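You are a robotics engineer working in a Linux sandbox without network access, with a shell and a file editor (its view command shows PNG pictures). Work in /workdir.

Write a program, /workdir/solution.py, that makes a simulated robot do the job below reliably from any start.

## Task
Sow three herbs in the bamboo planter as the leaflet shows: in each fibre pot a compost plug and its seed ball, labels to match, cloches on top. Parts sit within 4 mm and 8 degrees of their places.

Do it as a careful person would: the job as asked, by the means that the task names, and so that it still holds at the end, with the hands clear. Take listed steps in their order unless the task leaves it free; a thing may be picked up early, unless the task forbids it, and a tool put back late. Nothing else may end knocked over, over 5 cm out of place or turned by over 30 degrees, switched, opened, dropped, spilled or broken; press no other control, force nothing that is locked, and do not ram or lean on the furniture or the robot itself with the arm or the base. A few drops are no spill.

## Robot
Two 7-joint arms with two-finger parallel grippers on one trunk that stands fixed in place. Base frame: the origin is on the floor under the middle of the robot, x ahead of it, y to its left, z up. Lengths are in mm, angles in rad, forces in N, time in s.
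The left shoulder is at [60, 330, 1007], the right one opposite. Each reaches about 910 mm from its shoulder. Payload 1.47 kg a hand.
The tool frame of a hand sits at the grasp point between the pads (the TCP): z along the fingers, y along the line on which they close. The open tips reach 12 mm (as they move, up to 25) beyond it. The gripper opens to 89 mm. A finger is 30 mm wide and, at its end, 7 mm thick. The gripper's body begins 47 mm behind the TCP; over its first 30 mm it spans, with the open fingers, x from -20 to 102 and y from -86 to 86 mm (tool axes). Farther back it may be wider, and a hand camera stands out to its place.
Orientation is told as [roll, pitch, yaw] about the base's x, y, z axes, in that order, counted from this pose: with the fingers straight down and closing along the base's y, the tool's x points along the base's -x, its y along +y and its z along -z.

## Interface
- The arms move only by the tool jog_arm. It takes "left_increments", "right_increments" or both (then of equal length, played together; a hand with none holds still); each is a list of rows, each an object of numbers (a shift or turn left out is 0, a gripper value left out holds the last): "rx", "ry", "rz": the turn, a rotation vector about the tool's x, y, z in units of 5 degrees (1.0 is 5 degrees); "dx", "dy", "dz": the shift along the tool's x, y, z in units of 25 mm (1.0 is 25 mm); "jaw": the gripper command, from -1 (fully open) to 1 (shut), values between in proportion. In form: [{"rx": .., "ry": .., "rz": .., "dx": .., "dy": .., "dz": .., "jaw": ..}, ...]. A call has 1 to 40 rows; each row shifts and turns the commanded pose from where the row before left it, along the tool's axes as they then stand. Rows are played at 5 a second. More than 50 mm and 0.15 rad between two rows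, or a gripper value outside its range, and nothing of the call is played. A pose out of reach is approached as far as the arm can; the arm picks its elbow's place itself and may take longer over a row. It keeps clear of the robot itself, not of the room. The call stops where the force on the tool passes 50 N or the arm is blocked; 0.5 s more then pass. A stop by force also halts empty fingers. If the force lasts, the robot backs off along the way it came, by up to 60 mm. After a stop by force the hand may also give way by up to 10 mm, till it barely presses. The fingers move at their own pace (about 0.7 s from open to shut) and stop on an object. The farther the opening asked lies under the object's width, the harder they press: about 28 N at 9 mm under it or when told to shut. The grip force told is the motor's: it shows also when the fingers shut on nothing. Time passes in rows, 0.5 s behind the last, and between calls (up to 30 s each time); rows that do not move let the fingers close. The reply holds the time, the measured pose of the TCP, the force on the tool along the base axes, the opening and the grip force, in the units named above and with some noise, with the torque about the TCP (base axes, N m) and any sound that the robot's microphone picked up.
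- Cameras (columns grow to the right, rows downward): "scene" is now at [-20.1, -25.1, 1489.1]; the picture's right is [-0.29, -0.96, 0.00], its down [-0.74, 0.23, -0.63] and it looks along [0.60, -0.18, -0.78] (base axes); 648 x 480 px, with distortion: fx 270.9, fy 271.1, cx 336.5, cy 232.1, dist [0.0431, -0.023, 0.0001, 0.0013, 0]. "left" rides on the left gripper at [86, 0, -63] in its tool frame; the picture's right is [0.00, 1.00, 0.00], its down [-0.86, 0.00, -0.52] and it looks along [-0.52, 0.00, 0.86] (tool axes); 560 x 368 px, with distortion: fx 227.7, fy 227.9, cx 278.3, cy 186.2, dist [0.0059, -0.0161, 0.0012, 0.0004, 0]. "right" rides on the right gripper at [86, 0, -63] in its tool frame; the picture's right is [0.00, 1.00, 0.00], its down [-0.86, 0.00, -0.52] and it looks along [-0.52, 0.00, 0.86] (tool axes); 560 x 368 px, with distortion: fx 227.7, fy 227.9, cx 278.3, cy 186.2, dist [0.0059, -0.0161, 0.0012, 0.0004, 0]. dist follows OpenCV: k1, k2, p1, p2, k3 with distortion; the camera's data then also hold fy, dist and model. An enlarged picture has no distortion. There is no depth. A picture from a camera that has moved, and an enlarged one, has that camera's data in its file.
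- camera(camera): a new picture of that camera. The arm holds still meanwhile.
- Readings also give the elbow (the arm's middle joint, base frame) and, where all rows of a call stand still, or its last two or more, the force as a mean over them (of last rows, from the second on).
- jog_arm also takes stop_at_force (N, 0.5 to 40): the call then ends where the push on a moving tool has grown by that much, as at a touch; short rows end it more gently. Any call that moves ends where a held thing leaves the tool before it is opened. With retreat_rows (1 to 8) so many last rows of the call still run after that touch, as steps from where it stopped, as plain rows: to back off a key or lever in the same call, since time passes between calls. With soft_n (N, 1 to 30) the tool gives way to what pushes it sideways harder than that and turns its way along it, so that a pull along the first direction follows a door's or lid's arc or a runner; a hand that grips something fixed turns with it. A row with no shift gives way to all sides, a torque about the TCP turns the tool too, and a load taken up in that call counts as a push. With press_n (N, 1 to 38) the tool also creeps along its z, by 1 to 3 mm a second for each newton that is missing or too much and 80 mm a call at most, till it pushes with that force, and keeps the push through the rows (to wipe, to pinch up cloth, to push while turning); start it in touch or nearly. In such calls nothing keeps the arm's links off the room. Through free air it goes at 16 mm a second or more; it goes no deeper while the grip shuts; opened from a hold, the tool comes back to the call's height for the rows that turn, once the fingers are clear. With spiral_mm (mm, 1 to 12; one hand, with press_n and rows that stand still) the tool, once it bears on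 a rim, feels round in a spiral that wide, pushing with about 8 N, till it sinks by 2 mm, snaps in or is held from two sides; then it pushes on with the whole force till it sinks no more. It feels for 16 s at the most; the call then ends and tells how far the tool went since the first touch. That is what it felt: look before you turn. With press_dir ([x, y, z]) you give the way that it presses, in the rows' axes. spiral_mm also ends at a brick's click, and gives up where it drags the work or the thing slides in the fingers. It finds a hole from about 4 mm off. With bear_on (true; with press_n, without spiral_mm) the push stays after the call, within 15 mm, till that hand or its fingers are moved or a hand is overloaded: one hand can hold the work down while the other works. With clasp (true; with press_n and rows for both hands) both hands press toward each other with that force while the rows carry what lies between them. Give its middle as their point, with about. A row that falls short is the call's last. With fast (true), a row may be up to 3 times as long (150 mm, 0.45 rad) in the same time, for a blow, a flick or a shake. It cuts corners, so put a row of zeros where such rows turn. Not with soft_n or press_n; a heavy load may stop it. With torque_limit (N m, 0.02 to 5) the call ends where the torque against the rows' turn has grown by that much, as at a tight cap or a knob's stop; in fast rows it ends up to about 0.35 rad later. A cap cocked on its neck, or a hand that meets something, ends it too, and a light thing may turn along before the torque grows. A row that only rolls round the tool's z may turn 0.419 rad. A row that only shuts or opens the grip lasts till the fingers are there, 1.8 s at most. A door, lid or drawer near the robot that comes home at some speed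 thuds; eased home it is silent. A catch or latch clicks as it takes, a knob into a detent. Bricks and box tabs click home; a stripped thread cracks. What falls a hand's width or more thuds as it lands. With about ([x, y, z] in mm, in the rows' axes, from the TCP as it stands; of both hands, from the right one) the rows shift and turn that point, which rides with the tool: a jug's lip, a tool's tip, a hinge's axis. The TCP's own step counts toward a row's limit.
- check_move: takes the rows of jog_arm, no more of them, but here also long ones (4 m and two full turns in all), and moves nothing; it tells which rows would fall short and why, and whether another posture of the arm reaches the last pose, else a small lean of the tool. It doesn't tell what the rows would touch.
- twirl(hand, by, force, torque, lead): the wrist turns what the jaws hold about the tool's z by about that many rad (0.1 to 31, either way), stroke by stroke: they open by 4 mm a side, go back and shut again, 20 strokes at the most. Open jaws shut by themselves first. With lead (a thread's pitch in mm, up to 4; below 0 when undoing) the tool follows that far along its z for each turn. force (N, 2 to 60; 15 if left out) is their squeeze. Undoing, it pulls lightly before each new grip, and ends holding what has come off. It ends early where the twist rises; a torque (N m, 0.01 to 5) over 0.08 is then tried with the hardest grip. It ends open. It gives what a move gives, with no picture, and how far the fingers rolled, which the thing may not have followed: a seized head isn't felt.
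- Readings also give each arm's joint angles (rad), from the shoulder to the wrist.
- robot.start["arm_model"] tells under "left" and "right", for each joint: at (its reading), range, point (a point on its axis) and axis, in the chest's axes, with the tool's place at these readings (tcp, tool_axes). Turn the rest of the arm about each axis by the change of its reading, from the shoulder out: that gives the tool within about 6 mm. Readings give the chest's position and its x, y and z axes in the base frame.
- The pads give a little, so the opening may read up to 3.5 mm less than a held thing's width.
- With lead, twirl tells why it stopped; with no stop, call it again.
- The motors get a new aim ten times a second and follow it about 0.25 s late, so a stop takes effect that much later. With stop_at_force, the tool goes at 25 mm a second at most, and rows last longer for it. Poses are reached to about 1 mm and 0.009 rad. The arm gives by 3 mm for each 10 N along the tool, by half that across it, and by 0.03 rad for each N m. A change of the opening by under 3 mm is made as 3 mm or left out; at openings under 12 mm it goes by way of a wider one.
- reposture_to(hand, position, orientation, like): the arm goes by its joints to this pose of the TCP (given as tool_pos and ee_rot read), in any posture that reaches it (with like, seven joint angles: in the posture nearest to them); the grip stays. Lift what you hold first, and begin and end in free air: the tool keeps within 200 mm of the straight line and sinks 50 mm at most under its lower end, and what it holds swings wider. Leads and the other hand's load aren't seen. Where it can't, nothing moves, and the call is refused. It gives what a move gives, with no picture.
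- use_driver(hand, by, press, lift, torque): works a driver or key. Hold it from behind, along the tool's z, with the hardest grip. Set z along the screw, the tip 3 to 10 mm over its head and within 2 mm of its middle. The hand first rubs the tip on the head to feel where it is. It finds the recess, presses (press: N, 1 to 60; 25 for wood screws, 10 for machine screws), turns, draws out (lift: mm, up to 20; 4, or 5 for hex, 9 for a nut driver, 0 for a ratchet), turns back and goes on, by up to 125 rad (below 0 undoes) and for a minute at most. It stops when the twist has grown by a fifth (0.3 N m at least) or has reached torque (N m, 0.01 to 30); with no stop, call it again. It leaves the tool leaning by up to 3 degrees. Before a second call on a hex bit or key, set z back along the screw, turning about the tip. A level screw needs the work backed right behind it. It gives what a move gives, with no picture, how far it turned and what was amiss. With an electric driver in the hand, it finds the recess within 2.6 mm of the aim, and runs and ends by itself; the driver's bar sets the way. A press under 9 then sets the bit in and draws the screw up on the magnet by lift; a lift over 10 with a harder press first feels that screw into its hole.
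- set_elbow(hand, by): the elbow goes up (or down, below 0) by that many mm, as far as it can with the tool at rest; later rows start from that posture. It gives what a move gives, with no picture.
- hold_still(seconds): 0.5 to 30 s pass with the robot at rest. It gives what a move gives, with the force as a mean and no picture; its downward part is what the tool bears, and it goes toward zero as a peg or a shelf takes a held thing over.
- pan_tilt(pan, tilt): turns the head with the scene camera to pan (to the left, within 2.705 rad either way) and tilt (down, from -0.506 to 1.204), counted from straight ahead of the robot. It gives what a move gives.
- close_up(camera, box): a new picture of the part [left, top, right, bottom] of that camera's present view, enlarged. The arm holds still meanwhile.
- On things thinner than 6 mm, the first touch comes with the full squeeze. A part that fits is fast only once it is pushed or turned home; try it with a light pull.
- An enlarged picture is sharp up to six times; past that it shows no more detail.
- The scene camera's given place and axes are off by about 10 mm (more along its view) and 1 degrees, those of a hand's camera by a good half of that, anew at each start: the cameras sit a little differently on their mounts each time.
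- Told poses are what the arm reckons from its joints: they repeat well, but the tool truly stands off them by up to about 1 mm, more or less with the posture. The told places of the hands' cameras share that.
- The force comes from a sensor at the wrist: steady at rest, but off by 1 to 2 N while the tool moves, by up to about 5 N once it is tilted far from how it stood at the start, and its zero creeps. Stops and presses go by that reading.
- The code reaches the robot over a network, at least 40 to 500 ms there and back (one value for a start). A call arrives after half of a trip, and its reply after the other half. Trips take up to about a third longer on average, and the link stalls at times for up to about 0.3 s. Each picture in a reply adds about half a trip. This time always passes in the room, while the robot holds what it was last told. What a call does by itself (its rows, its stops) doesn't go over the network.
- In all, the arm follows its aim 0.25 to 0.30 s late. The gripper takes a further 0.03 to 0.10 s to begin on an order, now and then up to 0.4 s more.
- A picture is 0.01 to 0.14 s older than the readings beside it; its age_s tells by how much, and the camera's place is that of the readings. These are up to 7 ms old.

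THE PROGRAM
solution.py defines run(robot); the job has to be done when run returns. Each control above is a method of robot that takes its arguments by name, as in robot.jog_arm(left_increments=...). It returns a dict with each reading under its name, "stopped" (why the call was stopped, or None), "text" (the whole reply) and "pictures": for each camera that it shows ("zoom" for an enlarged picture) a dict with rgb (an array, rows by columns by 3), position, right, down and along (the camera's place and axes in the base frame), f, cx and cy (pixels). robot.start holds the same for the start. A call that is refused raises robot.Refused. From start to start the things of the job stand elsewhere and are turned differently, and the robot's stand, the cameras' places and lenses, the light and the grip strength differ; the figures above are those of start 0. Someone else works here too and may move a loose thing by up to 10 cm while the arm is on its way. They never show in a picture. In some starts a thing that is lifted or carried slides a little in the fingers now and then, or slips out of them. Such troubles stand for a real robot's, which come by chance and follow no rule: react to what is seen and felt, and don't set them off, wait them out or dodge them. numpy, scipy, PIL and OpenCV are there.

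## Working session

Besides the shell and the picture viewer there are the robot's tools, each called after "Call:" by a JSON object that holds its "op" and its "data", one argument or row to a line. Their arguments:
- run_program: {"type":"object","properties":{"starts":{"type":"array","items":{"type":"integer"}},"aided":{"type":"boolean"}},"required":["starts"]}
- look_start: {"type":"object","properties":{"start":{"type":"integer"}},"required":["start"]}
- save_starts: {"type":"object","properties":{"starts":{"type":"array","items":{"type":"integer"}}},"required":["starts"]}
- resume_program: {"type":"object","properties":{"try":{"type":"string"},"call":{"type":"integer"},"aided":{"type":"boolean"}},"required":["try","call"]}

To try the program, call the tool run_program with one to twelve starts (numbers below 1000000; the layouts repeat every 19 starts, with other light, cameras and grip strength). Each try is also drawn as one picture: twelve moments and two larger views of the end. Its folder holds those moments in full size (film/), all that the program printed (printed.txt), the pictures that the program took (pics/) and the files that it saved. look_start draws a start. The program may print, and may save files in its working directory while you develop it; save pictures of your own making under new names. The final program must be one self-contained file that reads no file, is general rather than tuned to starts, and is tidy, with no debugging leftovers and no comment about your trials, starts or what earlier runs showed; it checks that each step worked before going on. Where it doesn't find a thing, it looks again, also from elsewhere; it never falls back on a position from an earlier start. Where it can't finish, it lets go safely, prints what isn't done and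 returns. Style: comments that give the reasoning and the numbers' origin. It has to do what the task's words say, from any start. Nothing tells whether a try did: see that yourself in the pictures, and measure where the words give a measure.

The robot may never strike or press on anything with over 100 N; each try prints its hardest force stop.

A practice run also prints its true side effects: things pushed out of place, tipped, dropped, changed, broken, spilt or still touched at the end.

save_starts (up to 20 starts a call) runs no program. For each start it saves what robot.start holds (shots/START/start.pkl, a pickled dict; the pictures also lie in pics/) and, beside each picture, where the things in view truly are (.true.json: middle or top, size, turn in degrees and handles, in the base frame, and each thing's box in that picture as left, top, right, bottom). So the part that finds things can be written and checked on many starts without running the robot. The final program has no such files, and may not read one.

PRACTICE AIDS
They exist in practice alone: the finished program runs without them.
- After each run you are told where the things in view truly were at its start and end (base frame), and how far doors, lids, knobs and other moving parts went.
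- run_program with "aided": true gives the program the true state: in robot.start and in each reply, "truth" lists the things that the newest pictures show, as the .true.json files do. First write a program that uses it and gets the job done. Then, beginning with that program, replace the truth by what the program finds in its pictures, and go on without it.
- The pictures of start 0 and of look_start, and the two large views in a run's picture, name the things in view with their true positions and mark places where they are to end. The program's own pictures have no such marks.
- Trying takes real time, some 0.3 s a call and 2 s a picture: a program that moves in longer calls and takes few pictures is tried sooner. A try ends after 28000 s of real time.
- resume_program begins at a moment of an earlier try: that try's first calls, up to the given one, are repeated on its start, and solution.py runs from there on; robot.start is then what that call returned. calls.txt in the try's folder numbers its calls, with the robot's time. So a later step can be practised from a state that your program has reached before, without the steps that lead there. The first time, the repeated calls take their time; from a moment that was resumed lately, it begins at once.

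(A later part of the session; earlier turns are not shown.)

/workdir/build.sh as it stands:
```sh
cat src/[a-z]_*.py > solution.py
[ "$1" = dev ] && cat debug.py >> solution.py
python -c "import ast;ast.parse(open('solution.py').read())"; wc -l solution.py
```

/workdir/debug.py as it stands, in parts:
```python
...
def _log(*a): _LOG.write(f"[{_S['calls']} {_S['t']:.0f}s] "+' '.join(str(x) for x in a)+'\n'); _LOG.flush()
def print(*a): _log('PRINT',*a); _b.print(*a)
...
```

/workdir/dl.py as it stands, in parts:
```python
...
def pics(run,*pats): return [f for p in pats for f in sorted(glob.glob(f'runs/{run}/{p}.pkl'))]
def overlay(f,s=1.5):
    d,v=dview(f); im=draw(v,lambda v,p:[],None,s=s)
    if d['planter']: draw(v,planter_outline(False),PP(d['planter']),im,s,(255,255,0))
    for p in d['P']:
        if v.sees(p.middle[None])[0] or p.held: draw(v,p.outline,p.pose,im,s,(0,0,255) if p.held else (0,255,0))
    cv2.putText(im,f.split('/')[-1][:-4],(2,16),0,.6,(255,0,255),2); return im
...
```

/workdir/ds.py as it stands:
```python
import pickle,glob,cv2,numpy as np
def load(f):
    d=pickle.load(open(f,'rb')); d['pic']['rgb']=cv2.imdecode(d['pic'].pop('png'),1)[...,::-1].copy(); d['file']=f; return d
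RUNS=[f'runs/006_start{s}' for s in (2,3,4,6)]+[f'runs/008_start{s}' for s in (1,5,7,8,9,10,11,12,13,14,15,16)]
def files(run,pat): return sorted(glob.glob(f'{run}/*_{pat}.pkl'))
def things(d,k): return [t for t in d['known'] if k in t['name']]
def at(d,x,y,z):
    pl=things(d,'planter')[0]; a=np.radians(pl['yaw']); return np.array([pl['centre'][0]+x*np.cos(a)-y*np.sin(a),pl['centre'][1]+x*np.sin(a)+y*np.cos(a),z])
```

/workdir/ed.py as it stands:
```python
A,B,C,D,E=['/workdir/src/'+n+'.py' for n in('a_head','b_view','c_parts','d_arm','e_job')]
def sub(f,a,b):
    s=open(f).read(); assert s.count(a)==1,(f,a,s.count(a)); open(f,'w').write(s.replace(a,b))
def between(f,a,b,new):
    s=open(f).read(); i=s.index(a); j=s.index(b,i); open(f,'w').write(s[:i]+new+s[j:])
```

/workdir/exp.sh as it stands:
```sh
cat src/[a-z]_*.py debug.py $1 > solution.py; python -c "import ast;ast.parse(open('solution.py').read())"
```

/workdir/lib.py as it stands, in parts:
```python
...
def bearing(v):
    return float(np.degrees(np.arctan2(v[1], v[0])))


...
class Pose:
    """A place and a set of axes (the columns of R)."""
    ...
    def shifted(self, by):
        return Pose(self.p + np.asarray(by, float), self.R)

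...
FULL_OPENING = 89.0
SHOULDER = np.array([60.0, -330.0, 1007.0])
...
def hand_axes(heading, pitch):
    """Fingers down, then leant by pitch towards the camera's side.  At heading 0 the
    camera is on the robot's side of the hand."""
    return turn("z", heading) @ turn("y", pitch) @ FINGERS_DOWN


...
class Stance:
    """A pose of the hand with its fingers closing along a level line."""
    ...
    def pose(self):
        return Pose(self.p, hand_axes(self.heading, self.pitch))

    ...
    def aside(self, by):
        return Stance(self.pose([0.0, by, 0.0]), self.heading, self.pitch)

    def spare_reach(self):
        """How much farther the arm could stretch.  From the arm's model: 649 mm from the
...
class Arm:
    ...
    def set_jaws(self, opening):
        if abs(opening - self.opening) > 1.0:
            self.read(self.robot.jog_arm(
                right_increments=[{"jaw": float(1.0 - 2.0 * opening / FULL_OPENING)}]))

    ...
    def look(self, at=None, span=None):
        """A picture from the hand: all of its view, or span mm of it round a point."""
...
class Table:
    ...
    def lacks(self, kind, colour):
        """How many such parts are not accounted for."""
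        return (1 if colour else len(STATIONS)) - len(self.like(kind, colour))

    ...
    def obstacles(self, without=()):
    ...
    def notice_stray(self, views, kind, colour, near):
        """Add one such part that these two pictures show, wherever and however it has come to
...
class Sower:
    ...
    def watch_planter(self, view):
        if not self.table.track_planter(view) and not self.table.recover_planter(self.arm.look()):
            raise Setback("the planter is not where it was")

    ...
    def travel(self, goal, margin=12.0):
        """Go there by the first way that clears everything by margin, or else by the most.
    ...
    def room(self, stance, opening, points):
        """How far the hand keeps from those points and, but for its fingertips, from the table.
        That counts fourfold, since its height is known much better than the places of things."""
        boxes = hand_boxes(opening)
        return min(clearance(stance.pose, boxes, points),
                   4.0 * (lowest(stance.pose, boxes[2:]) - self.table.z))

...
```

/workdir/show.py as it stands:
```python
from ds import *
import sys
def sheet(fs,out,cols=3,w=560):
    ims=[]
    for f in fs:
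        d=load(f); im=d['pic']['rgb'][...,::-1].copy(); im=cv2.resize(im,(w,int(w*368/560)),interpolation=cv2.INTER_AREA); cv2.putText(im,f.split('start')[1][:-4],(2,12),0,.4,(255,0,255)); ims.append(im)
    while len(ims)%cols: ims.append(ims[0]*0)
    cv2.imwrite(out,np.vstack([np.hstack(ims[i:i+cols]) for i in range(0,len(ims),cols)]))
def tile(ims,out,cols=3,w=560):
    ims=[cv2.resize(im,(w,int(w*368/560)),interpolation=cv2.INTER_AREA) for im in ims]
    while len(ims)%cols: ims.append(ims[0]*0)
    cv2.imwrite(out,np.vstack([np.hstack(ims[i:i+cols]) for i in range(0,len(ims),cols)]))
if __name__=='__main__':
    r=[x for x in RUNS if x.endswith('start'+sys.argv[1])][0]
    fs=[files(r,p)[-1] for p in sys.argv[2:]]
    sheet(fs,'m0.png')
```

```bash
cd /workdir && python - <<'E'
from ed import *
between(E,'    def search(self, kind, colour, near):','    def watch_planter(self, view):','''    def outlooks(self, place, swing):
        """Two stances 70 mm apart from which the camera has that place 270 mm ahead of it, or
        None.  At swing 0 it is on the hand's far side; more pitch then keeps the wrist in reach."""
        heading, camera = bearing(place - SHOULDER) + 180.0 + swing, self.arm.camera_in_tool
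        points = self.table.obstacles()
        for pitch in (20.0, 35.0, 50.0):
            middle = Stance(place - hand_axes(heading, pitch) @ camera([0.0, 0.0, 270.0]),
                            heading, pitch)
            pair = middle.aside(-35.0), middle.aside(35.0)
            if all(s.spare_reach() > 5.0 and self.room(s, FULL_OPENING, points) > 15.0
                   for s in pair):
                return pair
        return None

    def search(self, kind, colour, near):
        """Look for the parts of that kind that are not accounted for: from three sides round the
        place near which one was last, then round the planter and beyond either end of it."""
        table = self.table
        places = [near] + [table.planter([x, -60.0, 0.0]) for x in (0.0, -270.0, 270.0)]
        for place, swing in itertools.product(places, (0.0, -80.0, 80.0)):
            place = np.r_[place[:2], table.z + 25.0]
            views = []
            with contextlib.suppress(NoWay):
                for outlook in self.outlooks(place, swing) or ():
                    self.travel(outlook, margin=60.0)  # the lost part may stand on the planter
                    self.arm.set_jaws(FULL_OPENING)
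                    views.append(self.arm.look())
            while len(views) == 2 and table.notice_stray(views, kind, colour, place):
                if not table.lacks(kind, colour):
                    return

''')
E
python - <<'E'
from dv import *
import lib
cam=Pose(np.array([86.,0,-63]),np.array([[0,1,0],[-.86,0,-.52],[-.52,0,.86]]).T)
for pitch in (20,35,50):
    off=-hand_axes(180,pitch)@cam([0,0,270.]); print(pitch,off.round(),[r for r in range(300,1100,10) if Stance(np.array([60+r,-330,765.])+off,180,pitch).spare_reach()>5][-1])
E
```

```text
20 [ -7.   0. 178.] 790
35 [-52.   0. 170.] 890
50 [-95.   0. 150.] 970
```

```bash
cd /workdir && cat > x_move.py <<'E'

# dev only: spoil the remembered place of each part once, to exercise the search
import random as _rnd
_plan=Sower.plan
def _p(s,part,st):
    if not part.stray and not getattr(part,'_done',0):
        part._done=1; old=part.pose
        for _ in range(30):
            a=_rnd.uniform(0,6.3); part.pose=old.shifted(_rnd.uniform(40,100)*np.array([np.cos(a),np.sin(a),0]))
            if np.linalg.norm((s.table.obstacles([part])-part.pose.p)[:,:2],axis=1).min()>40 and np.linalg.norm((part.pose.p-SHOULDER)[:2])<870:
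                _log('SABOTAGE',part,part.pose.p-old.p); break
        else: part.pose=old
    return _plan(s,part,st)
Sower.plan=_p
def print(*a): _log('PRINT',*a)
E
sh exp.sh x_move.py; awk 'length>100' src/*.py
```

```text
(no output)
```

Call:
{"op": "run_program", "data": {
  "starts": [62,56,48],
  "aided": true
}}

```text
start 62: the program ran to its end; ended at 993 s after 546 calls; force stops 0; side effects: none; picture: runs/041_start62/film.png
truly, at the start (base frame, mm): bamboo planter middle [661.0, -236.0, 757.0], turned -56.0 degrees; fibre pot middle [401.0, -163.0, 769.0], turned -74.0 degrees; compost plug middle [332.0, -100.0, 761.0], turned -69.0 degrees; red seed ball middle [523.0, -323.0, 761.0], turned -45.0 degrees; red basil label middle [626.0, -393.0, 794.0], turned -48.0 degrees; clear cloche middle [746.0, -492.0, 780.0], turned -47.0 degrees; fibre pot middle [492.0, -119.0, 769.0], turned -37.0 degrees; compost plug middle [376.0, -37.0, 761.0], turned -45.0 degrees; yellow seed ball middle [452.0, -252.0, 761.0], turned -45.0 degrees; yellow dill label middle [659.0, -430.0, 794.0], turned -48.0 degrees; clear cloche middle [855.0, -355.0, 780.0], turned -39.0 degrees; fibre pot middle [604.0, 12.0, 769.0], turned -55.0 degrees; compost plug middle [519.0, 75.0, 761.0], turned -23.0 degrees; blue seed ball middle [487.0, -288.0, 761.0], turned -45.0 degrees; blue parsley label middle [592.0, -356.0, 794.0], turned -48.0 degrees; clear cloche middle [837.0, -564.0, 780.0], turned -51.0 degrees
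truly, at the end (base frame, mm): bamboo planter middle [661.0, -236.0, 757.0], turned -56.0 degrees; fibre pot middle [602.0, -169.0, 777.0], turned -74.0 degrees; compost plug middle [701.0, -315.0, 772.0], turned -82.0 degrees; red seed ball middle [602.0, -168.0, 791.0], turned -45.0 degrees; red basil label middle [651.0, -138.0, 794.0], turned -56.0 degrees; clear cloche middle [652.0, -242.0, 814.0], turned -92.0 degrees; fibre pot middle [700.0, -316.0, 777.0], turned -38.0 degrees; compost plug middle [652.0, -242.0, 772.0], turned -39.0 degrees; yellow seed ball middle [652.0, -243.0, 791.0], turned -44.0 degrees; yellow dill label middle [699.0, -211.0, 794.0], turned -56.0 degrees; clear cloche middle [603.0, -169.0, 814.0], turned -99.0 degrees; fibre pot middle [652.0, -242.0, 777.0], turned -54.0 degrees; compost plug middle [603.0, -168.0, 772.0], turned -16.0 degrees; blue seed ball middle [701.0, -315.0, 791.0], turned -45.0 degrees; blue parsley label middle [748.0, -285.0, 794.0], turned -56.0 degrees; clear cloche middle [700.0, -316.0, 814.0], turned -81.0 degrees

start 56: the program ran to its end; ended at 1059 s after 538 calls; force stops 0; side effects: none; picture: runs/041_start56/film.png
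truly, at the start (base frame, mm): bamboo planter middle [655.0, -230.0, 757.0], turned -34.0 degrees; fibre pot middle [402.0, -157.0, 769.0], turned -45.0 degrees; compost plug middle [338.0, -109.0, 761.0], turned -60.0 degrees; red seed ball middle [523.0, -291.0, 761.0], turned -40.0 degrees; red basil label middle [640.0, -403.0, 794.0], turned -42.0 degrees; clear cloche middle [756.0, -521.0, 780.0], turned -54.0 degrees; fibre pot middle [473.0, -89.0, 769.0], turned -42.0 degrees; compost plug middle [401.0, -37.0, 761.0], turned -63.0 degrees; yellow seed ball middle [447.0, -227.0, 761.0], turned -40.0 degrees; yellow dill label middle [676.0, -436.0, 794.0], turned -42.0 degrees; clear cloche middle [842.0, -346.0, 780.0], turned -36.0 degrees; fibre pot middle [540.0, -29.0, 769.0], turned -44.0 degrees; compost plug middle [478.0, 28.0, 761.0], turned -72.0 degrees; blue seed ball middle [485.0, -259.0, 761.0], turned -40.0 degrees; blue parsley label middle [603.0, -369.0, 794.0], turned -42.0 degrees; clear cloche middle [914.0, -462.0, 780.0], turned -21.0 degrees
truly, at the end (base frame, mm): bamboo planter middle [655.0, -230.0, 757.0], turned -34.0 degrees; fibre pot middle [576.0, -190.0, 777.0], turned -45.0 degrees; compost plug middle [576.0, -190.0, 772.0], turned -60.0 degrees; red seed ball middle [575.0, -190.0, 791.0], turned -70.0 degrees; red basil label middle [608.0, -143.0, 794.0], turned -34.0 degrees; clear cloche middle [649.0, -239.0, 814.0], turned -54.0 degrees; fibre pot middle [649.0, -238.0, 777.0], turned -43.0 degrees; compost plug middle [648.0, -240.0, 772.0], turned -64.0 degrees; yellow seed ball middle [649.0, -240.0, 791.0], turned -40.0 degrees; yellow dill label middle [681.0, -192.0, 795.0], turned -34.0 degrees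; clear cloche middle [577.0, -190.0, 814.0], turned -67.0 degrees; fibre pot middle [723.0, -288.0, 777.0], turned -73.0 degrees; compost plug middle [722.0, -289.0, 772.0], turned -75.0 degrees; blue seed ball middle [722.0, -289.0, 791.0], turned -39.0 degrees; blue parsley label middle [754.0, -241.0, 794.0], turned -34.0 degrees; clear cloche middle [721.0, -289.0, 814.0], turned -38.0 degrees

start 48: the program ran to its end; ended at 1006 s after 521 calls; force stops 0; side effects: none; picture: runs/041_start48/film.png
truly, at the start (base frame, mm): bamboo planter middle [670.0, -227.0, 757.0], turned -50.0 degrees; fibre pot middle [415.0, -174.0, 769.0], turned -55.0 degrees; compost plug middle [300.0, -90.0, 761.0], turned -59.0 degrees; red seed ball middle [547.0, -307.0, 761.0], turned -44.0 degrees; red basil label middle [637.0, -409.0, 794.0], turned -53.0 degrees; clear cloche middle [759.0, -525.0, 780.0], turned -56.0 degrees; fibre pot middle [489.0, -102.0, 769.0], turned -54.0 degrees; compost plug middle [372.0, -40.0, 761.0], turned -29.0 degrees; yellow seed ball middle [475.0, -237.0, 761.0], turned -44.0 degrees; yellow dill label middle [667.0, -449.0, 794.0], turned -53.0 degrees; clear cloche middle [848.0, -341.0, 780.0], turned -53.0 degrees; fibre pot middle [556.0, -9.0, 769.0], turned -28.0 degrees; compost plug middle [461.0, 73.0, 761.0], turned -20.0 degrees; blue seed ball middle [511.0, -272.0, 761.0], turned -44.0 degrees; blue parsley label middle [607.0, -369.0, 794.0], turned -53.0 degrees; clear cloche middle [872.0, -472.0, 780.0], turned -40.0 degrees
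truly, at the end (base frame, mm): bamboo planter middle [671.0, -227.0, 757.0], turned -50.0 degrees; fibre pot middle [662.0, -236.0, 777.0], turned -57.0 degrees; compost plug middle [606.0, -167.0, 772.0], turned -61.0 degrees; red seed ball middle [605.0, -167.0, 791.0], turned -14.0 degrees; red basil label middle [650.0, -130.0, 794.0], turned -50.0 degrees; clear cloche middle [662.0, -234.0, 814.0], turned -86.0 degrees; fibre pot middle [719.0, -302.0, 777.0], turned -55.0 degrees; compost plug middle [721.0, -301.0, 772.0], turned -33.0 degrees; yellow seed ball middle [663.0, -234.0, 791.0], turned -43.0 degrees; yellow dill label middle [706.0, -196.0, 794.0], turned -50.0 degrees; clear cloche middle [606.0, -167.0, 814.0], turned -83.0 degrees; fibre pot middle [605.0, -167.0, 777.0], turned -29.0 degrees; compost plug middle [664.0, -235.0, 772.0], turned -24.0 degrees; blue seed ball middle [719.0, -301.0, 791.0], turned -44.0 degrees; blue parsley label middle [761.0, -265.0, 794.0], turned -49.0 degrees; clear cloche middle [719.0, -300.0, 814.0], turned -55.0 degrees
```

```bash
cd /workdir && for s in 62 56 48; do echo $s; grep -E "STRAY|PRINT" runs/041_start$s/log.txt | sed -E 's/^\[[0-9]+ [0-9]+s\] //; s/PRINT Station .: the (.*) is not where it was./(\1)/; s/STRAY False/no/; s/STRAY True .*est-true/ok/; s/ tilt 0//' | tr '\n' ' ' | tr -s ' '; echo; done; python sm.py 041 | grep ^start
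```

```text
62
(fibre pot) ok [-0.6 -0.03 -1.95] (fibre pot) ok [-2.17 0.53 -1.95] (fibre pot) ok [-0.79 -1.33 -1.95] (compost plug) ok [-0.76 -0.15 -1.95] (compost plug) ok [-1.11 -0.42 -1.95] (compost plug) ok [-1.5 -0.71 -1.95] PRINT Station 2: the compost plug slipped out of the fingers. ok [-1.65 -0.29 -1.95] (blue seed ball) ok [-0.17 0.83 -2.45] (yellow seed ball) ok [-0.17 -0.33 -2.45] tilt 1 (red seed ball) ok [-1.52 -1.34 -2.45] tilt 1 (red label) ok [-0.56 1.05 -1.91] tilt 2 (yellow label) ok [-1.29 0.41 -1.96] tilt 2 (blue label) ok [-0.78 -0.31 -1.9 ] tilt 2 (cloche) ok [-1.13 0.81 -2.45] (cloche) ok [-0.1 0.2 -2.45] (cloche) ok [-0.33 0.77 -2.45] 
56
(fibre pot) ok [ 0.65 0.22 -0.62] (fibre pot) ok [ 0.05 -0.05 -0.62] (fibre pot) ok [-0.78 -1.47 -0.62] (compost plug) ok [-0.25 0.42 -0.62] (compost plug) ok [ 1. 0.36 -0.62] (compost plug) ok [ 0.34 0.45 -0.62] (blue seed ball) ok [ 0.63 0.57 -1.12] (yellow seed ball) ok [-0.01 -0.04 -1.12] (red seed ball) ok [ 0.37 0.68 -1.12] (red label) ok [ 5.48 -6.97 25.34] tilt 2 (yellow label) ok [ 0.93 -0.68 -0.58] tilt 2 (blue label) ok [-0.38 -0.94 -0.54] (cloche) ok [-0.03 -0.74 -1.12] (cloche) ok [ 1.09 0.34 -1.12] (cloche) ok [ 0.91 0.05 -1.12] (cloche) ok [ 0.11 -0.19 -1.12] 
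48
(fibre pot) ok [-1.33 -0.54 -0.56] (fibre pot) ok [-1.11 0.02 -0.56] (fibre pot) ok [-1.31 -0.29 -0.56] (compost plug) ok [-0.55 0.06 -0.56] (compost plug) ok [-0.43 1.05 -0.56] (compost plug) ok [-0.73 0.5 -0.56] (blue seed ball) ok [-1.01 -1.7 -1.06] (yellow seed ball) ok [-1.38 0.75 -1.06] tilt 1 (red seed ball) ok [-0.82 -0.17 -1.06] tilt 1 (red label) ok [-0.41 0.35 -0.54] tilt 2 (yellow label) ok [-1.13 0.35 -0.53] tilt 2 (blue label) ok [-0.5 -0.28 -0.5 ] tilt 2 (cloche) ok [-1.14 0.26 -1.06] (cloche) ok [-1.23 0.37 -1.06] (cloche) ok [-0.6 0.76 -1.06] 
start48 n 15 pot:1.4/0 plug:1.1/1 ball:1.9/0 label:1.9/2 cloche:1.1/0 centre 3 notdone 0
start56 n 15 pot:1.2/0 plug:0.9/1 ball:2.0/0 label:0.8/1 cloche:1.0/1 centre 0 notdone 0
start62 n 15 pot:0.8/0 plug:1.5/1 ball:2.3/0 label:0.7/1 cloche:1.3/1 centre 3 notdone 0
```

```bash
cd /workdir && (echo "_SAB={'label':3};_SEED=1;_LO=2;_HI=9;_STOP='cloche'"; cat x_sab.py) > x_tmp.py; sh exp.sh x_tmp.py
```

```text
(no output)
```

Call:
{"op": "run_program", "data": {
  "starts": [4,7,9,14],
  "aided": true
}}

```text
start 4: the program ran to its end; ended at 576 s after 316 calls; force stops 0; side effects: none; picture: runs/042_start4/film.png
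truly, at the start (base frame, mm): bamboo planter middle [662.0, -196.0, 757.0], turned -45.0 degrees; fibre pot middle [392.0, -155.0, 769.0], turned -44.0 degrees; compost plug middle [321.0, -102.0, 761.0], turned -60.0 degrees; red seed ball middle [542.0, -341.0, 761.0], turned -47.0 degrees; red basil label middle [646.0, -406.0, 794.0], turned -64.0 degrees; clear cloche middle [766.0, -523.0, 780.0], turned -59.0 degrees; fibre pot middle [452.0, -85.0, 769.0], turned -40.0 degrees; compost plug middle [369.0, -44.0, 761.0], turned -66.0 degrees; yellow seed ball middle [474.0, -267.0, 761.0], turned -47.0 degrees; yellow dill label middle [668.0, -451.0, 794.0], turned -64.0 degrees; clear cloche middle [822.0, -352.0, 780.0], turned -57.0 degrees; fibre pot middle [558.0, 35.0, 769.0], turned -52.0 degrees; compost plug middle [464.0, 52.0, 761.0], turned -30.0 degrees; blue seed ball middle [508.0, -304.0, 761.0], turned -47.0 degrees; blue parsley label middle [624.0, -361.0, 794.0], turned -64.0 degrees; clear cloche middle [855.0, -473.0, 780.0], turned -42.0 degrees
truly, at the end (base frame, mm): bamboo planter middle [662.0, -196.0, 757.0], turned -45.0 degrees; fibre pot middle [592.0, -143.0, 777.0], turned -43.0 degrees; compost plug middle [592.0, -143.0, 772.0], turned -58.0 degrees; red seed ball middle [592.0, -143.0, 791.0], turned -46.0 degrees; red basil label middle [631.0, -101.0, 795.0], turned -44.0 degrees; clear cloche middle [766.0, -523.0, 780.0], turned -59.0 degrees; fibre pot middle [717.0, -266.0, 777.0], turned -10.0 degrees; compost plug middle [655.0, -204.0, 772.0], turned -62.0 degrees; yellow seed ball middle [655.0, -205.0, 791.0], turned -47.0 degrees; yellow dill label middle [695.0, -162.0, 794.0], turned -45.0 degrees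; clear cloche middle [822.0, -352.0, 780.0], turned -57.0 degrees; fibre pot middle [653.0, -205.0, 777.0], turned -52.0 degrees; compost plug middle [716.0, -266.0, 772.0], turned -30.0 degrees; blue seed ball middle [717.0, -267.0, 791.0], turned -47.0 degrees; blue parsley label middle [757.0, -224.0, 794.0], turned -44.0 degrees; clear cloche middle [855.0, -473.0, 780.0], turned -42.0 degrees

start 7: the program ran to its end; ended at 540 s after 305 calls; force stops 0; side effects: none; picture: runs/042_start7/film.png
truly, at the start (base frame, mm): bamboo planter middle [644.0, -226.0, 757.0], turned -54.0 degrees; fibre pot middle [411.0, -162.0, 769.0], turned -41.0 degrees; compost plug middle [332.0, -113.0, 761.0], turned -20.0 degrees; red seed ball middle [539.0, -293.0, 761.0], turned -43.0 degrees; red basil label middle [605.0, -399.0, 794.0], turned -46.0 degrees; clear cloche middle [742.0, -472.0, 780.0], turned -35.0 degrees; fibre pot middle [481.0, -109.0, 769.0], turned -42.0 degrees; compost plug middle [381.0, -53.0, 761.0], turned -30.0 degrees; yellow seed ball middle [466.0, -225.0, 761.0], turned -43.0 degrees; yellow dill label middle [640.0, -434.0, 794.0], turned -46.0 degrees; clear cloche middle [827.0, -337.0, 780.0], turned -58.0 degrees; fibre pot middle [604.0, 24.0, 769.0], turned -69.0 degrees; compost plug middle [452.0, 44.0, 761.0], turned -31.0 degrees; blue seed ball middle [503.0, -259.0, 761.0], turned -43.0 degrees; blue parsley label middle [570.0, -363.0, 794.0], turned -46.0 degrees; clear cloche middle [863.0, -513.0, 780.0], turned -23.0 degrees
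truly, at the end (base frame, mm): bamboo planter middle [644.0, -226.0, 757.0], turned -54.0 degrees; fibre pot middle [636.0, -233.0, 777.0], turned -44.0 degrees; compost plug middle [636.0, -233.0, 772.0], turned -16.0 degrees; red seed ball middle [584.0, -162.0, 791.0], turned -73.0 degrees; red basil label middle [628.0, -129.0, 794.0], turned -54.0 degrees; clear cloche middle [742.0, -472.0, 780.0], turned -35.0 degrees; fibre pot middle [688.0, -304.0, 777.0], turned -103.0 degrees; compost plug middle [687.0, -304.0, 772.0], turned -31.0 degrees; yellow seed ball middle [636.0, -234.0, 791.0], turned -43.0 degrees; yellow dill label middle [681.0, -199.0, 794.0], turned -54.0 degrees; clear cloche middle [827.0, -337.0, 780.0], turned -58.0 degrees; fibre pot middle [584.0, -162.0, 777.0], turned -70.0 degrees; compost plug middle [584.0, -162.0, 772.0], turned -30.0 degrees; blue seed ball middle [688.0, -305.0, 791.0], turned -43.0 degrees; blue parsley label middle [732.0, -271.0, 794.0], turned -54.0 degrees; clear cloche middle [863.0, -513.0, 780.0], turned -23.0 degrees

start 9: the program ran to its end; ended at 840 s after 346 calls; force stops 0; side effects: none; picture: runs/042_start9/film.png
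truly, at the start (base frame, mm): bamboo planter middle [664.0, -217.0, 757.0], turned -67.0 degrees; fibre pot middle [385.0, -145.0, 769.0], turned -38.0 degrees; compost plug middle [327.0, -76.0, 761.0], turned -36.0 degrees; red seed ball middle [525.0, -286.0, 761.0], turned -47.0 degrees; red basil label middle [604.0, -395.0, 794.0], turned -45.0 degrees; clear cloche middle [733.0, -472.0, 780.0], turned -45.0 degrees; fibre pot middle [498.0, -103.0, 769.0], turned -45.0 degrees; compost plug middle [382.0, -27.0, 761.0], turned -54.0 degrees; yellow seed ball middle [457.0, -213.0, 761.0], turned -47.0 degrees; yellow dill label middle [639.0, -430.0, 794.0], turned -45.0 degrees; clear cloche middle [829.0, -396.0, 780.0], turned -47.0 degrees; fibre pot middle [605.0, 23.0, 769.0], turned -51.0 degrees; compost plug middle [432.0, 36.0, 761.0], turned -54.0 degrees; blue seed ball middle [491.0, -249.0, 761.0], turned -47.0 degrees; blue parsley label middle [569.0, -359.0, 794.0], turned -45.0 degrees; clear cloche middle [817.0, -536.0, 780.0], turned -37.0 degrees
truly, at the end (base frame, mm): bamboo planter middle [664.0, -217.0, 757.0], turned -67.0 degrees; fibre pot middle [619.0, -142.0, 777.0], turned -40.0 degrees; compost plug middle [620.0, -141.0, 772.0], turned -37.0 degrees; red seed ball middle [621.0, -143.0, 791.0], turned -17.0 degrees; red basil label middle [602.0, -310.0, 741.0], turned -5.0 degrees; clear cloche middle [733.0, -472.0, 780.0], turned -45.0 degrees; fibre pot middle [688.0, -304.0, 777.0], turned -45.0 degrees; compost plug middle [690.0, -303.0, 772.0], turned -17.0 degrees; yellow seed ball middle [655.0, -222.0, 791.0], turned -46.0 degrees; yellow dill label middle [675.0, -374.0, 748.0], turned 41.0 degrees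; clear cloche middle [829.0, -396.0, 780.0], turned -47.0 degrees; fibre pot middle [654.0, -222.0, 777.0], turned -50.0 degrees; compost plug middle [655.0, -222.0, 772.0], turned -46.0 degrees; blue seed ball middle [690.0, -302.0, 791.0], turned -47.0 degrees; blue parsley label middle [589.0, -294.0, 743.0], turned -1.0 degrees; clear cloche middle [817.0, -536.0, 780.0], turned -37.0 degrees

start 14: the program ran to its end; ended at 1097 s after 596 calls; force stops 0; side effects: none; picture: runs/042_start14/film.png
truly, at the start (base frame, mm): bamboo planter middle [674.0, -219.0, 757.0], turned -29.0 degrees; fibre pot middle [417.0, -172.0, 769.0], turned -26.0 degrees; compost plug middle [321.0, -36.0, 761.0], turned -45.0 degrees; red seed ball middle [542.0, -309.0, 761.0], turned -39.0 degrees; red basil label middle [651.0, -395.0, 794.0], turned -42.0 degrees; clear cloche middle [748.0, -528.0, 780.0], turned -47.0 degrees; fibre pot middle [475.0, -86.0, 769.0], turned -42.0 degrees; compost plug middle [398.0, -57.0, 761.0], turned -59.0 degrees; yellow seed ball middle [464.0, -246.0, 761.0], turned -39.0 degrees; yellow dill label middle [688.0, -428.0, 794.0], turned -42.0 degrees; clear cloche middle [876.0, -348.0, 780.0], turned -37.0 degrees; fibre pot middle [580.0, -15.0, 769.0], turned -23.0 degrees; compost plug middle [440.0, 43.0, 761.0], turned -62.0 degrees; blue seed ball middle [503.0, -278.0, 761.0], turned -39.0 degrees; blue parsley label middle [614.0, -361.0, 794.0], turned -42.0 degrees; clear cloche middle [889.0, -485.0, 780.0], turned -30.0 degrees
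truly, at the end (base frame, mm): bamboo planter middle [674.0, -219.0, 757.0], turned -29.0 degrees; fibre pot middle [591.0, -186.0, 777.0], turned -25.0 degrees; compost plug middle [592.0, -186.0, 772.0], turned -46.0 degrees; red seed ball middle [592.0, -185.0, 791.0], turned -68.0 degrees; red basil label middle [620.0, -136.0, 794.0], turned -29.0 degrees; clear cloche middle [748.0, -528.0, 780.0], turned -47.0 degrees; fibre pot middle [670.0, -227.0, 777.0], turned -42.0 degrees; compost plug middle [746.0, -271.0, 772.0], turned -59.0 degrees; yellow seed ball middle [669.0, -228.0, 791.0], turned -39.0 degrees; yellow dill label middle [696.0, -180.0, 794.0], turned -29.0 degrees; clear cloche middle [876.0, -348.0, 780.0], turned -37.0 degrees; fibre pot middle [746.0, -271.0, 777.0], turned -23.0 degrees; compost plug middle [670.0, -227.0, 772.0], turned -63.0 degrees; blue seed ball middle [748.0, -270.0, 791.0], turned -33.0 degrees; blue parsley label middle [774.0, -220.0, 794.0], turned 151.0 degrees; clear cloche middle [889.0, -485.0, 780.0], turned -30.0 degrees
```

```bash
cd /workdir && python sm.py 042
```

```text
start14 n 15 pot:1.2/1 plug:1.3/1 ball:1.7/0 label:1.3/3 centre 2 notdone 0
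      196:SAB | 197:1: red label slipped out of fingers. | 206:FlatLabel [ 686 -328  739] 90 | 231:FlatLabel [372 -69 739] 90 | 259:SAB | 260:2: yellow label slipped out of fingers. | 269:FlatLabel [ 682 -330  773] 90 | 347:2: yellow label does not go into its place. | 360:FlatLabel [356 -67 739] 90 | 430:FlatLabel [354 -68 739] 90 | 452:2: yellow label is not in its place. | 460:Label [ 697 -176  746] 3 1 | 472:SAB | 473:3: blue label slipped out of fingers. | 482:FlatLabel [ 657 -320  773] 90 | 565:3: blue label does not go into its place. | 578:FlatLabel [289  -5 739] 90
start4 n 15 pot:1.6/0 plug:1.0/1 ball:1.3/0 label:1.4/3 centre 1 notdone 0
      176:SAB | 177:1: red label slipped out of fingers. | 186:Label [ 646 -405  745] 2 | 219:2: yellow label slipped out of fingers. | 229:Label [ 673 -447  745] 4 | 264:SAB | 265:3: blue label slipped out of fingers. | 274:FlatLabel [ 643 -324  738] 90 | 308:3: blue label is not in its place. | 316:Label [ 753 -221  745 ] 3 2
start7 n 15 pot:1.2/0 plug:0.7/1 ball:0.8/0 label:1.7/3 centre 0 notdone 0
      165:SAB | 166:1: red label slipped out of fingers. | 175:Label [ 604 -396  747] 7 | 209:2: yellow label slipped out of fingers. | 218:FlatLabel [ 652 -271  774] 90 | 266:SAB | 267:3: hand was stopped on its way. | 283:Label [ 571 -359  747] 3
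start9 n 15 pot:0.8/1 plug:0.8/1 ball:1.0/0 centre 1 notdone 6
      29:3: fibre pot is not in fingers as it should be. | 42:Pot [ 503 -101  738] 0 | 202:SAB | 203:1: red label slipped out of fingers. | 212:FlatLabel [ 598  -355  739] 90 | 212:The hand finds no red label that it can get at. | 224:SAB | 225:2: yellow label slipped out of fingers. | 234:FlatLabel [ 630 -388  739] 90 | 234:The hand finds no yellow label that it can get a | 246:SAB | 247:3: blue label slipped out of fingers. | 302:The hand finds no blue label that it can get at. | 302:The hand finds no red label that it can get at. | 302:The hand finds no yellow label that it can get a
```

```bash
cd /workdir && F='s/q \[[^]]*\]//;s/the commanded pose.*"\]//'; sed -n "/^\[2[0-9] /p" runs/042_start9/log.txt | grep -E "fit|jaws|PRINT" | sed -e "$F" | cut -c1-170 | tail -7; echo; sed -n "/^\[269 /,/^\[347 /p" runs/042_start14/log.txt | grep -E "PLAN|fit|touch': [34]|planter" | uniq | sed -e "$F" | cut -c1-150 | head -32; ls runs/042_start9/*search* | head -5; ls runs/042_start14/*FlatLabel1* | head -3
```

```text
[22 54s]   fit 11 fibre pot m 0.90 seen 1.00 d [-0.25  0.09 -0.11] tilt 0.0 | est-true [-0.95  0.33 -1.19] tilt 0
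[24 58s]   jaws 62.0 62.1 0.0
[25 60s]   jaws 48.5 51.5 7.7
[29 67s]   fit 12 fibre pot m 0.44 seen 0.55 d [-0.93  2.03  0.64] tilt 0.2 | est-true [-2.37  1.12 -2.98] tilt 5
[29 67s]   fit 12 fibre pot m 0.49 seen 0.56 d [-0.9   2.42  0.9 ] tilt 0.2 | est-true [-1.98  1.23 -2.72] tilt 5
[29 67s] PRINT Station 3: the fibre pot is not in the fingers as it should be.

[269 496s] PLAN yellow label 1 [ 682. -330.  773.] FlatLabel tilt 90 take 76 5 put 138 5 [354. -65. 763.] False
[275 517s]   fit 69 yellow label m 1.00 seen 0.81 d [-0.31 -1.23  2.12] tilt 90.0 | est-true [-0.39 -0.23  0.41] tilt 90
[277 519s]   fit 70 yellow label m 1.00 seen 0.82 d [ 0.06 -0.29  0.26] tilt 90.3 | est-true [-0.48 -0.51  0.44] tilt 90
[278 521s]   move [ 682.3 -327.6  794.7] 76 5.3 top 795 {'pace': 6.0, 'touch': 4.0} err [-1.   0.7 -0.2] [-0.   0.2 -0.3]  F [-0.1, -0.3, -0.5] 22.4 0
[283 534s]   move [354.5 -65.1 759.3] 138 5.0 top 759 {'pace': 4.0, 'touch': 3.0} err [ 0.5 -0.3  6.5] [ 0.2 -0.1  0.1]  F [0.4, -0.2, -0.1] 15.8 16.7
[285 537s] PLAN yellow label 1 [359. -68. 747.] FlatLabel tilt 90 take 139 55 put 60 -35 [ 684. -202.  846.] True
[290 545s]   fit 72 yellow label m 1.00 seen 0.85 d [-1.14 -0.38 -5.89] tilt 89.9 | est-true [-0.45  0.05  0.04] tilt 90
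[292 547s]   fit 73 yellow label m 1.00 seen 0.85 d [ 0.01  0.02 -0.11] tilt 89.8 | est-true [-0.45  0.04  0.04] tilt 90
[293 549s]   move [290.4  -5.8 760. ] 138 54.8 top 760 {'pace': 6.0, 'touch': 4.0} err [-1.5  0.6  6.3] [-0.3 -0.  -0. ]  F [-1.3, -0.3, 1.1] 22.8 0.0
[298 561s]   fit 74 yellow label m 0.72 seen 0.48 d [-0.65  2.43 -0.01] tilt 0.7 | est-true [-0.02  0.91 -0.45] tilt 0
[298 561s]   fit 74 yellow label m 0.89 seen 0.48 d [-0.8   7.73  0.24] tilt 4.0 | est-true [ 1.13  3.18 -0.32] tilt 0
[298 561s]   planter True [ 674.42 -218.78  772.21] -29.16
[300 562s]   fit 75 yellow label m 0.93 seen 0.48 d [ 0.04 -3.1  -0.  ] tilt 1.8 | est-true [ 1.31  1.65 -1.14] tilt 4
[300 562s]   fit 75 yellow label m 0.94 seen 0.48 d [ 0.04 -3.11 -0.  ] tilt 1.8 | est-true [ 1.31  1.65 -1.14] tilt 4
[300 562s]   planter True [ 674.63 -218.62  772.21] -29.03
[301 562s]   fit 76 yellow label m 0.95 seen 0.48 d [ 0.07  0.08 -0.01] tilt 1.8 | est-true [ 1.44  1.73 -1.14] tilt 4
[301 562s]   planter True [ 674.82 -218.58  772.21] -28.99
[303 566s]   move [ 684.5 -201.2  848.1] 61 -32.6 top 848 {'pace': 4.0, 'touch': 3.0} err [ 1.   1.2 19.2] [-0.2  0.1  0.1]  F [-0.6, -0.9, 0.2] 15.8 
[307 571s]   fit 77 yellow label m 0.89 seen 0.49 d [-0.71  0.53  0.  ] tilt 0.3 | est-true [ 1.14  2.08 -1.3 ] tilt 3
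[307 571s]   fit 77 yellow label m 0.89 seen 0.49 d [-0.71  0.54  0.  ] tilt 0.3 | est-true [ 1.14  2.08 -1.3 ] tilt 3
[307 571s]   planter True [ 674.48 -218.85  772.21] -28.98
[309 574s]   move [ 684.7 -202.1  848.2] 61 -32.4 top 848 {'pace': 4.0, 'touch': 3.0} err [ 0.5  0.1 18.8] [ 0.1 -0.  -0. ]  F [-0.4, -1.3, 0.2] 15.8 
[313 580s]   fit 78 yellow label m 0.93 seen 0.49 d [-0.57 -1.31  0.  ] tilt 0.9 | est-true [ 1.23  2.61 -1.06] tilt 4
[313 580s]   planter True [ 674.71 -218.68  772.21] -28.97
[320 589s]   move [ 685.7 -201.6  847.8] 61 -33.2 top 848 {'pace': 4.0, 'touch': 3.0} err [ 0.4  1.3 18.6] [0.  0.1 0.1]  F [-0.9, -1.4, 0.0] 15.8 18.
[324 594s]   fit 79 yellow label m 0.89 seen 0.48 d [-1.1   2.76  0.04] tilt 1.4 | est-true [ 1.4   4.06 -1.12] tilt 4
[324 594s]   fit 79 yellow label m 0.89 seen 0.48 d [-1.1   2.63  0.03] tilt 1.3 | est-true [ 1.38  4.01 -1.12] tilt 4
[324 594s]   planter True [ 674.54 -219.04  772.21] -28.96
[325 594s]   fit 80 yellow label m 0.88 seen 0.48 d [-0.12 -0.19  0.  ] tilt 1.3 | est-true [ 1.49  4.12 -1.  ] tilt 4
[325 594s]   fit 80 yellow label m 0.88 seen 0.48 d [-0.11 -0.19  0.  ] tilt 1.3 | est-true [ 1.49  4.12 -1.  ] tilt 4
[325 594s]   planter True [ 674.55 -218.93  772.21] -29.0
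[328 599s]   move [ 685.5 -204.5  848.3] 61 -32.3 top 848 {'pace': 4.0, 'touch': 3.0} err [ 0.5  0.5 18.5] [ 0.3  0.1 -0.2]  F [-0.4, -1.2, 0.0] 15.8 
runs/042_start9/014_search.pkl
runs/042_start9/015_search.pkl
runs/042_start9/050_search.pkl
runs/042_start9/051_search.pkl
runs/042_start9/056_search.pkl
runs/042_start14/074_FlatLabel1_line_up.pkl
runs/042_start14/075_FlatLabel1_line_up.pkl
runs/042_start14/076_FlatLabel1_line_up.pkl
```

```bash
cd /workdir && python - <<'E'
from dl import *
fs=pics('042_start9','012_*','056_*')+pics('042_start14','074_*','079_*'); tile([overlay(f,1.4) for f in fs],'m0.png',2,760)
E
```

```text
(no output)
```

View /workdir/m0.png

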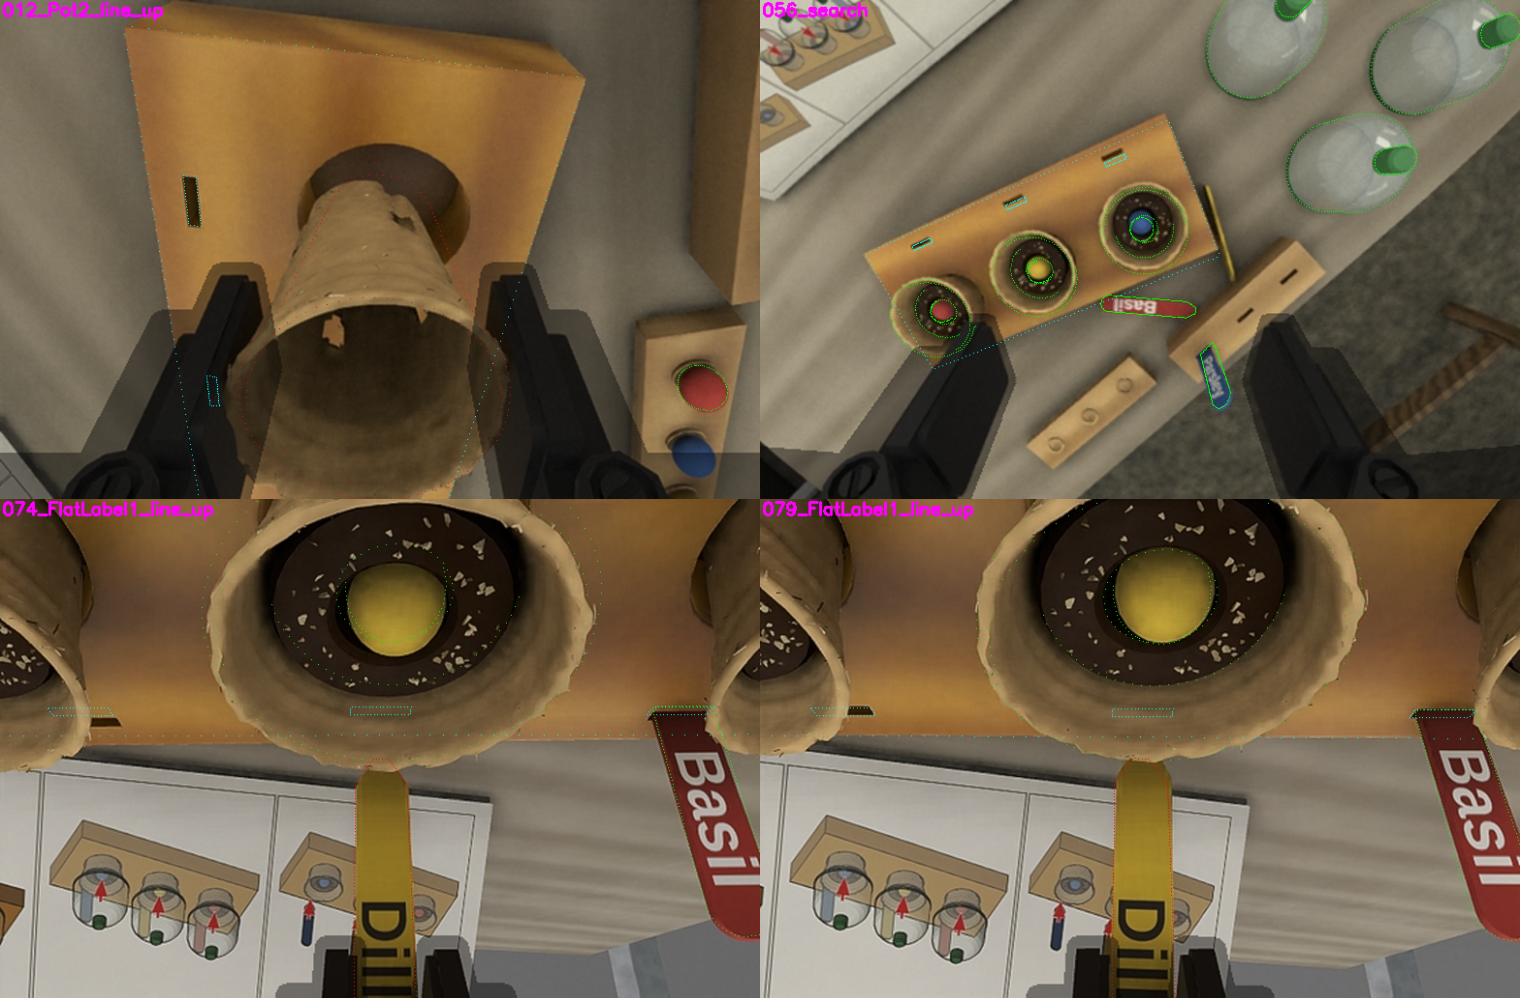

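```bash
cd /workdir && sh build.sh dev
```

```text
1805 solution.py
```

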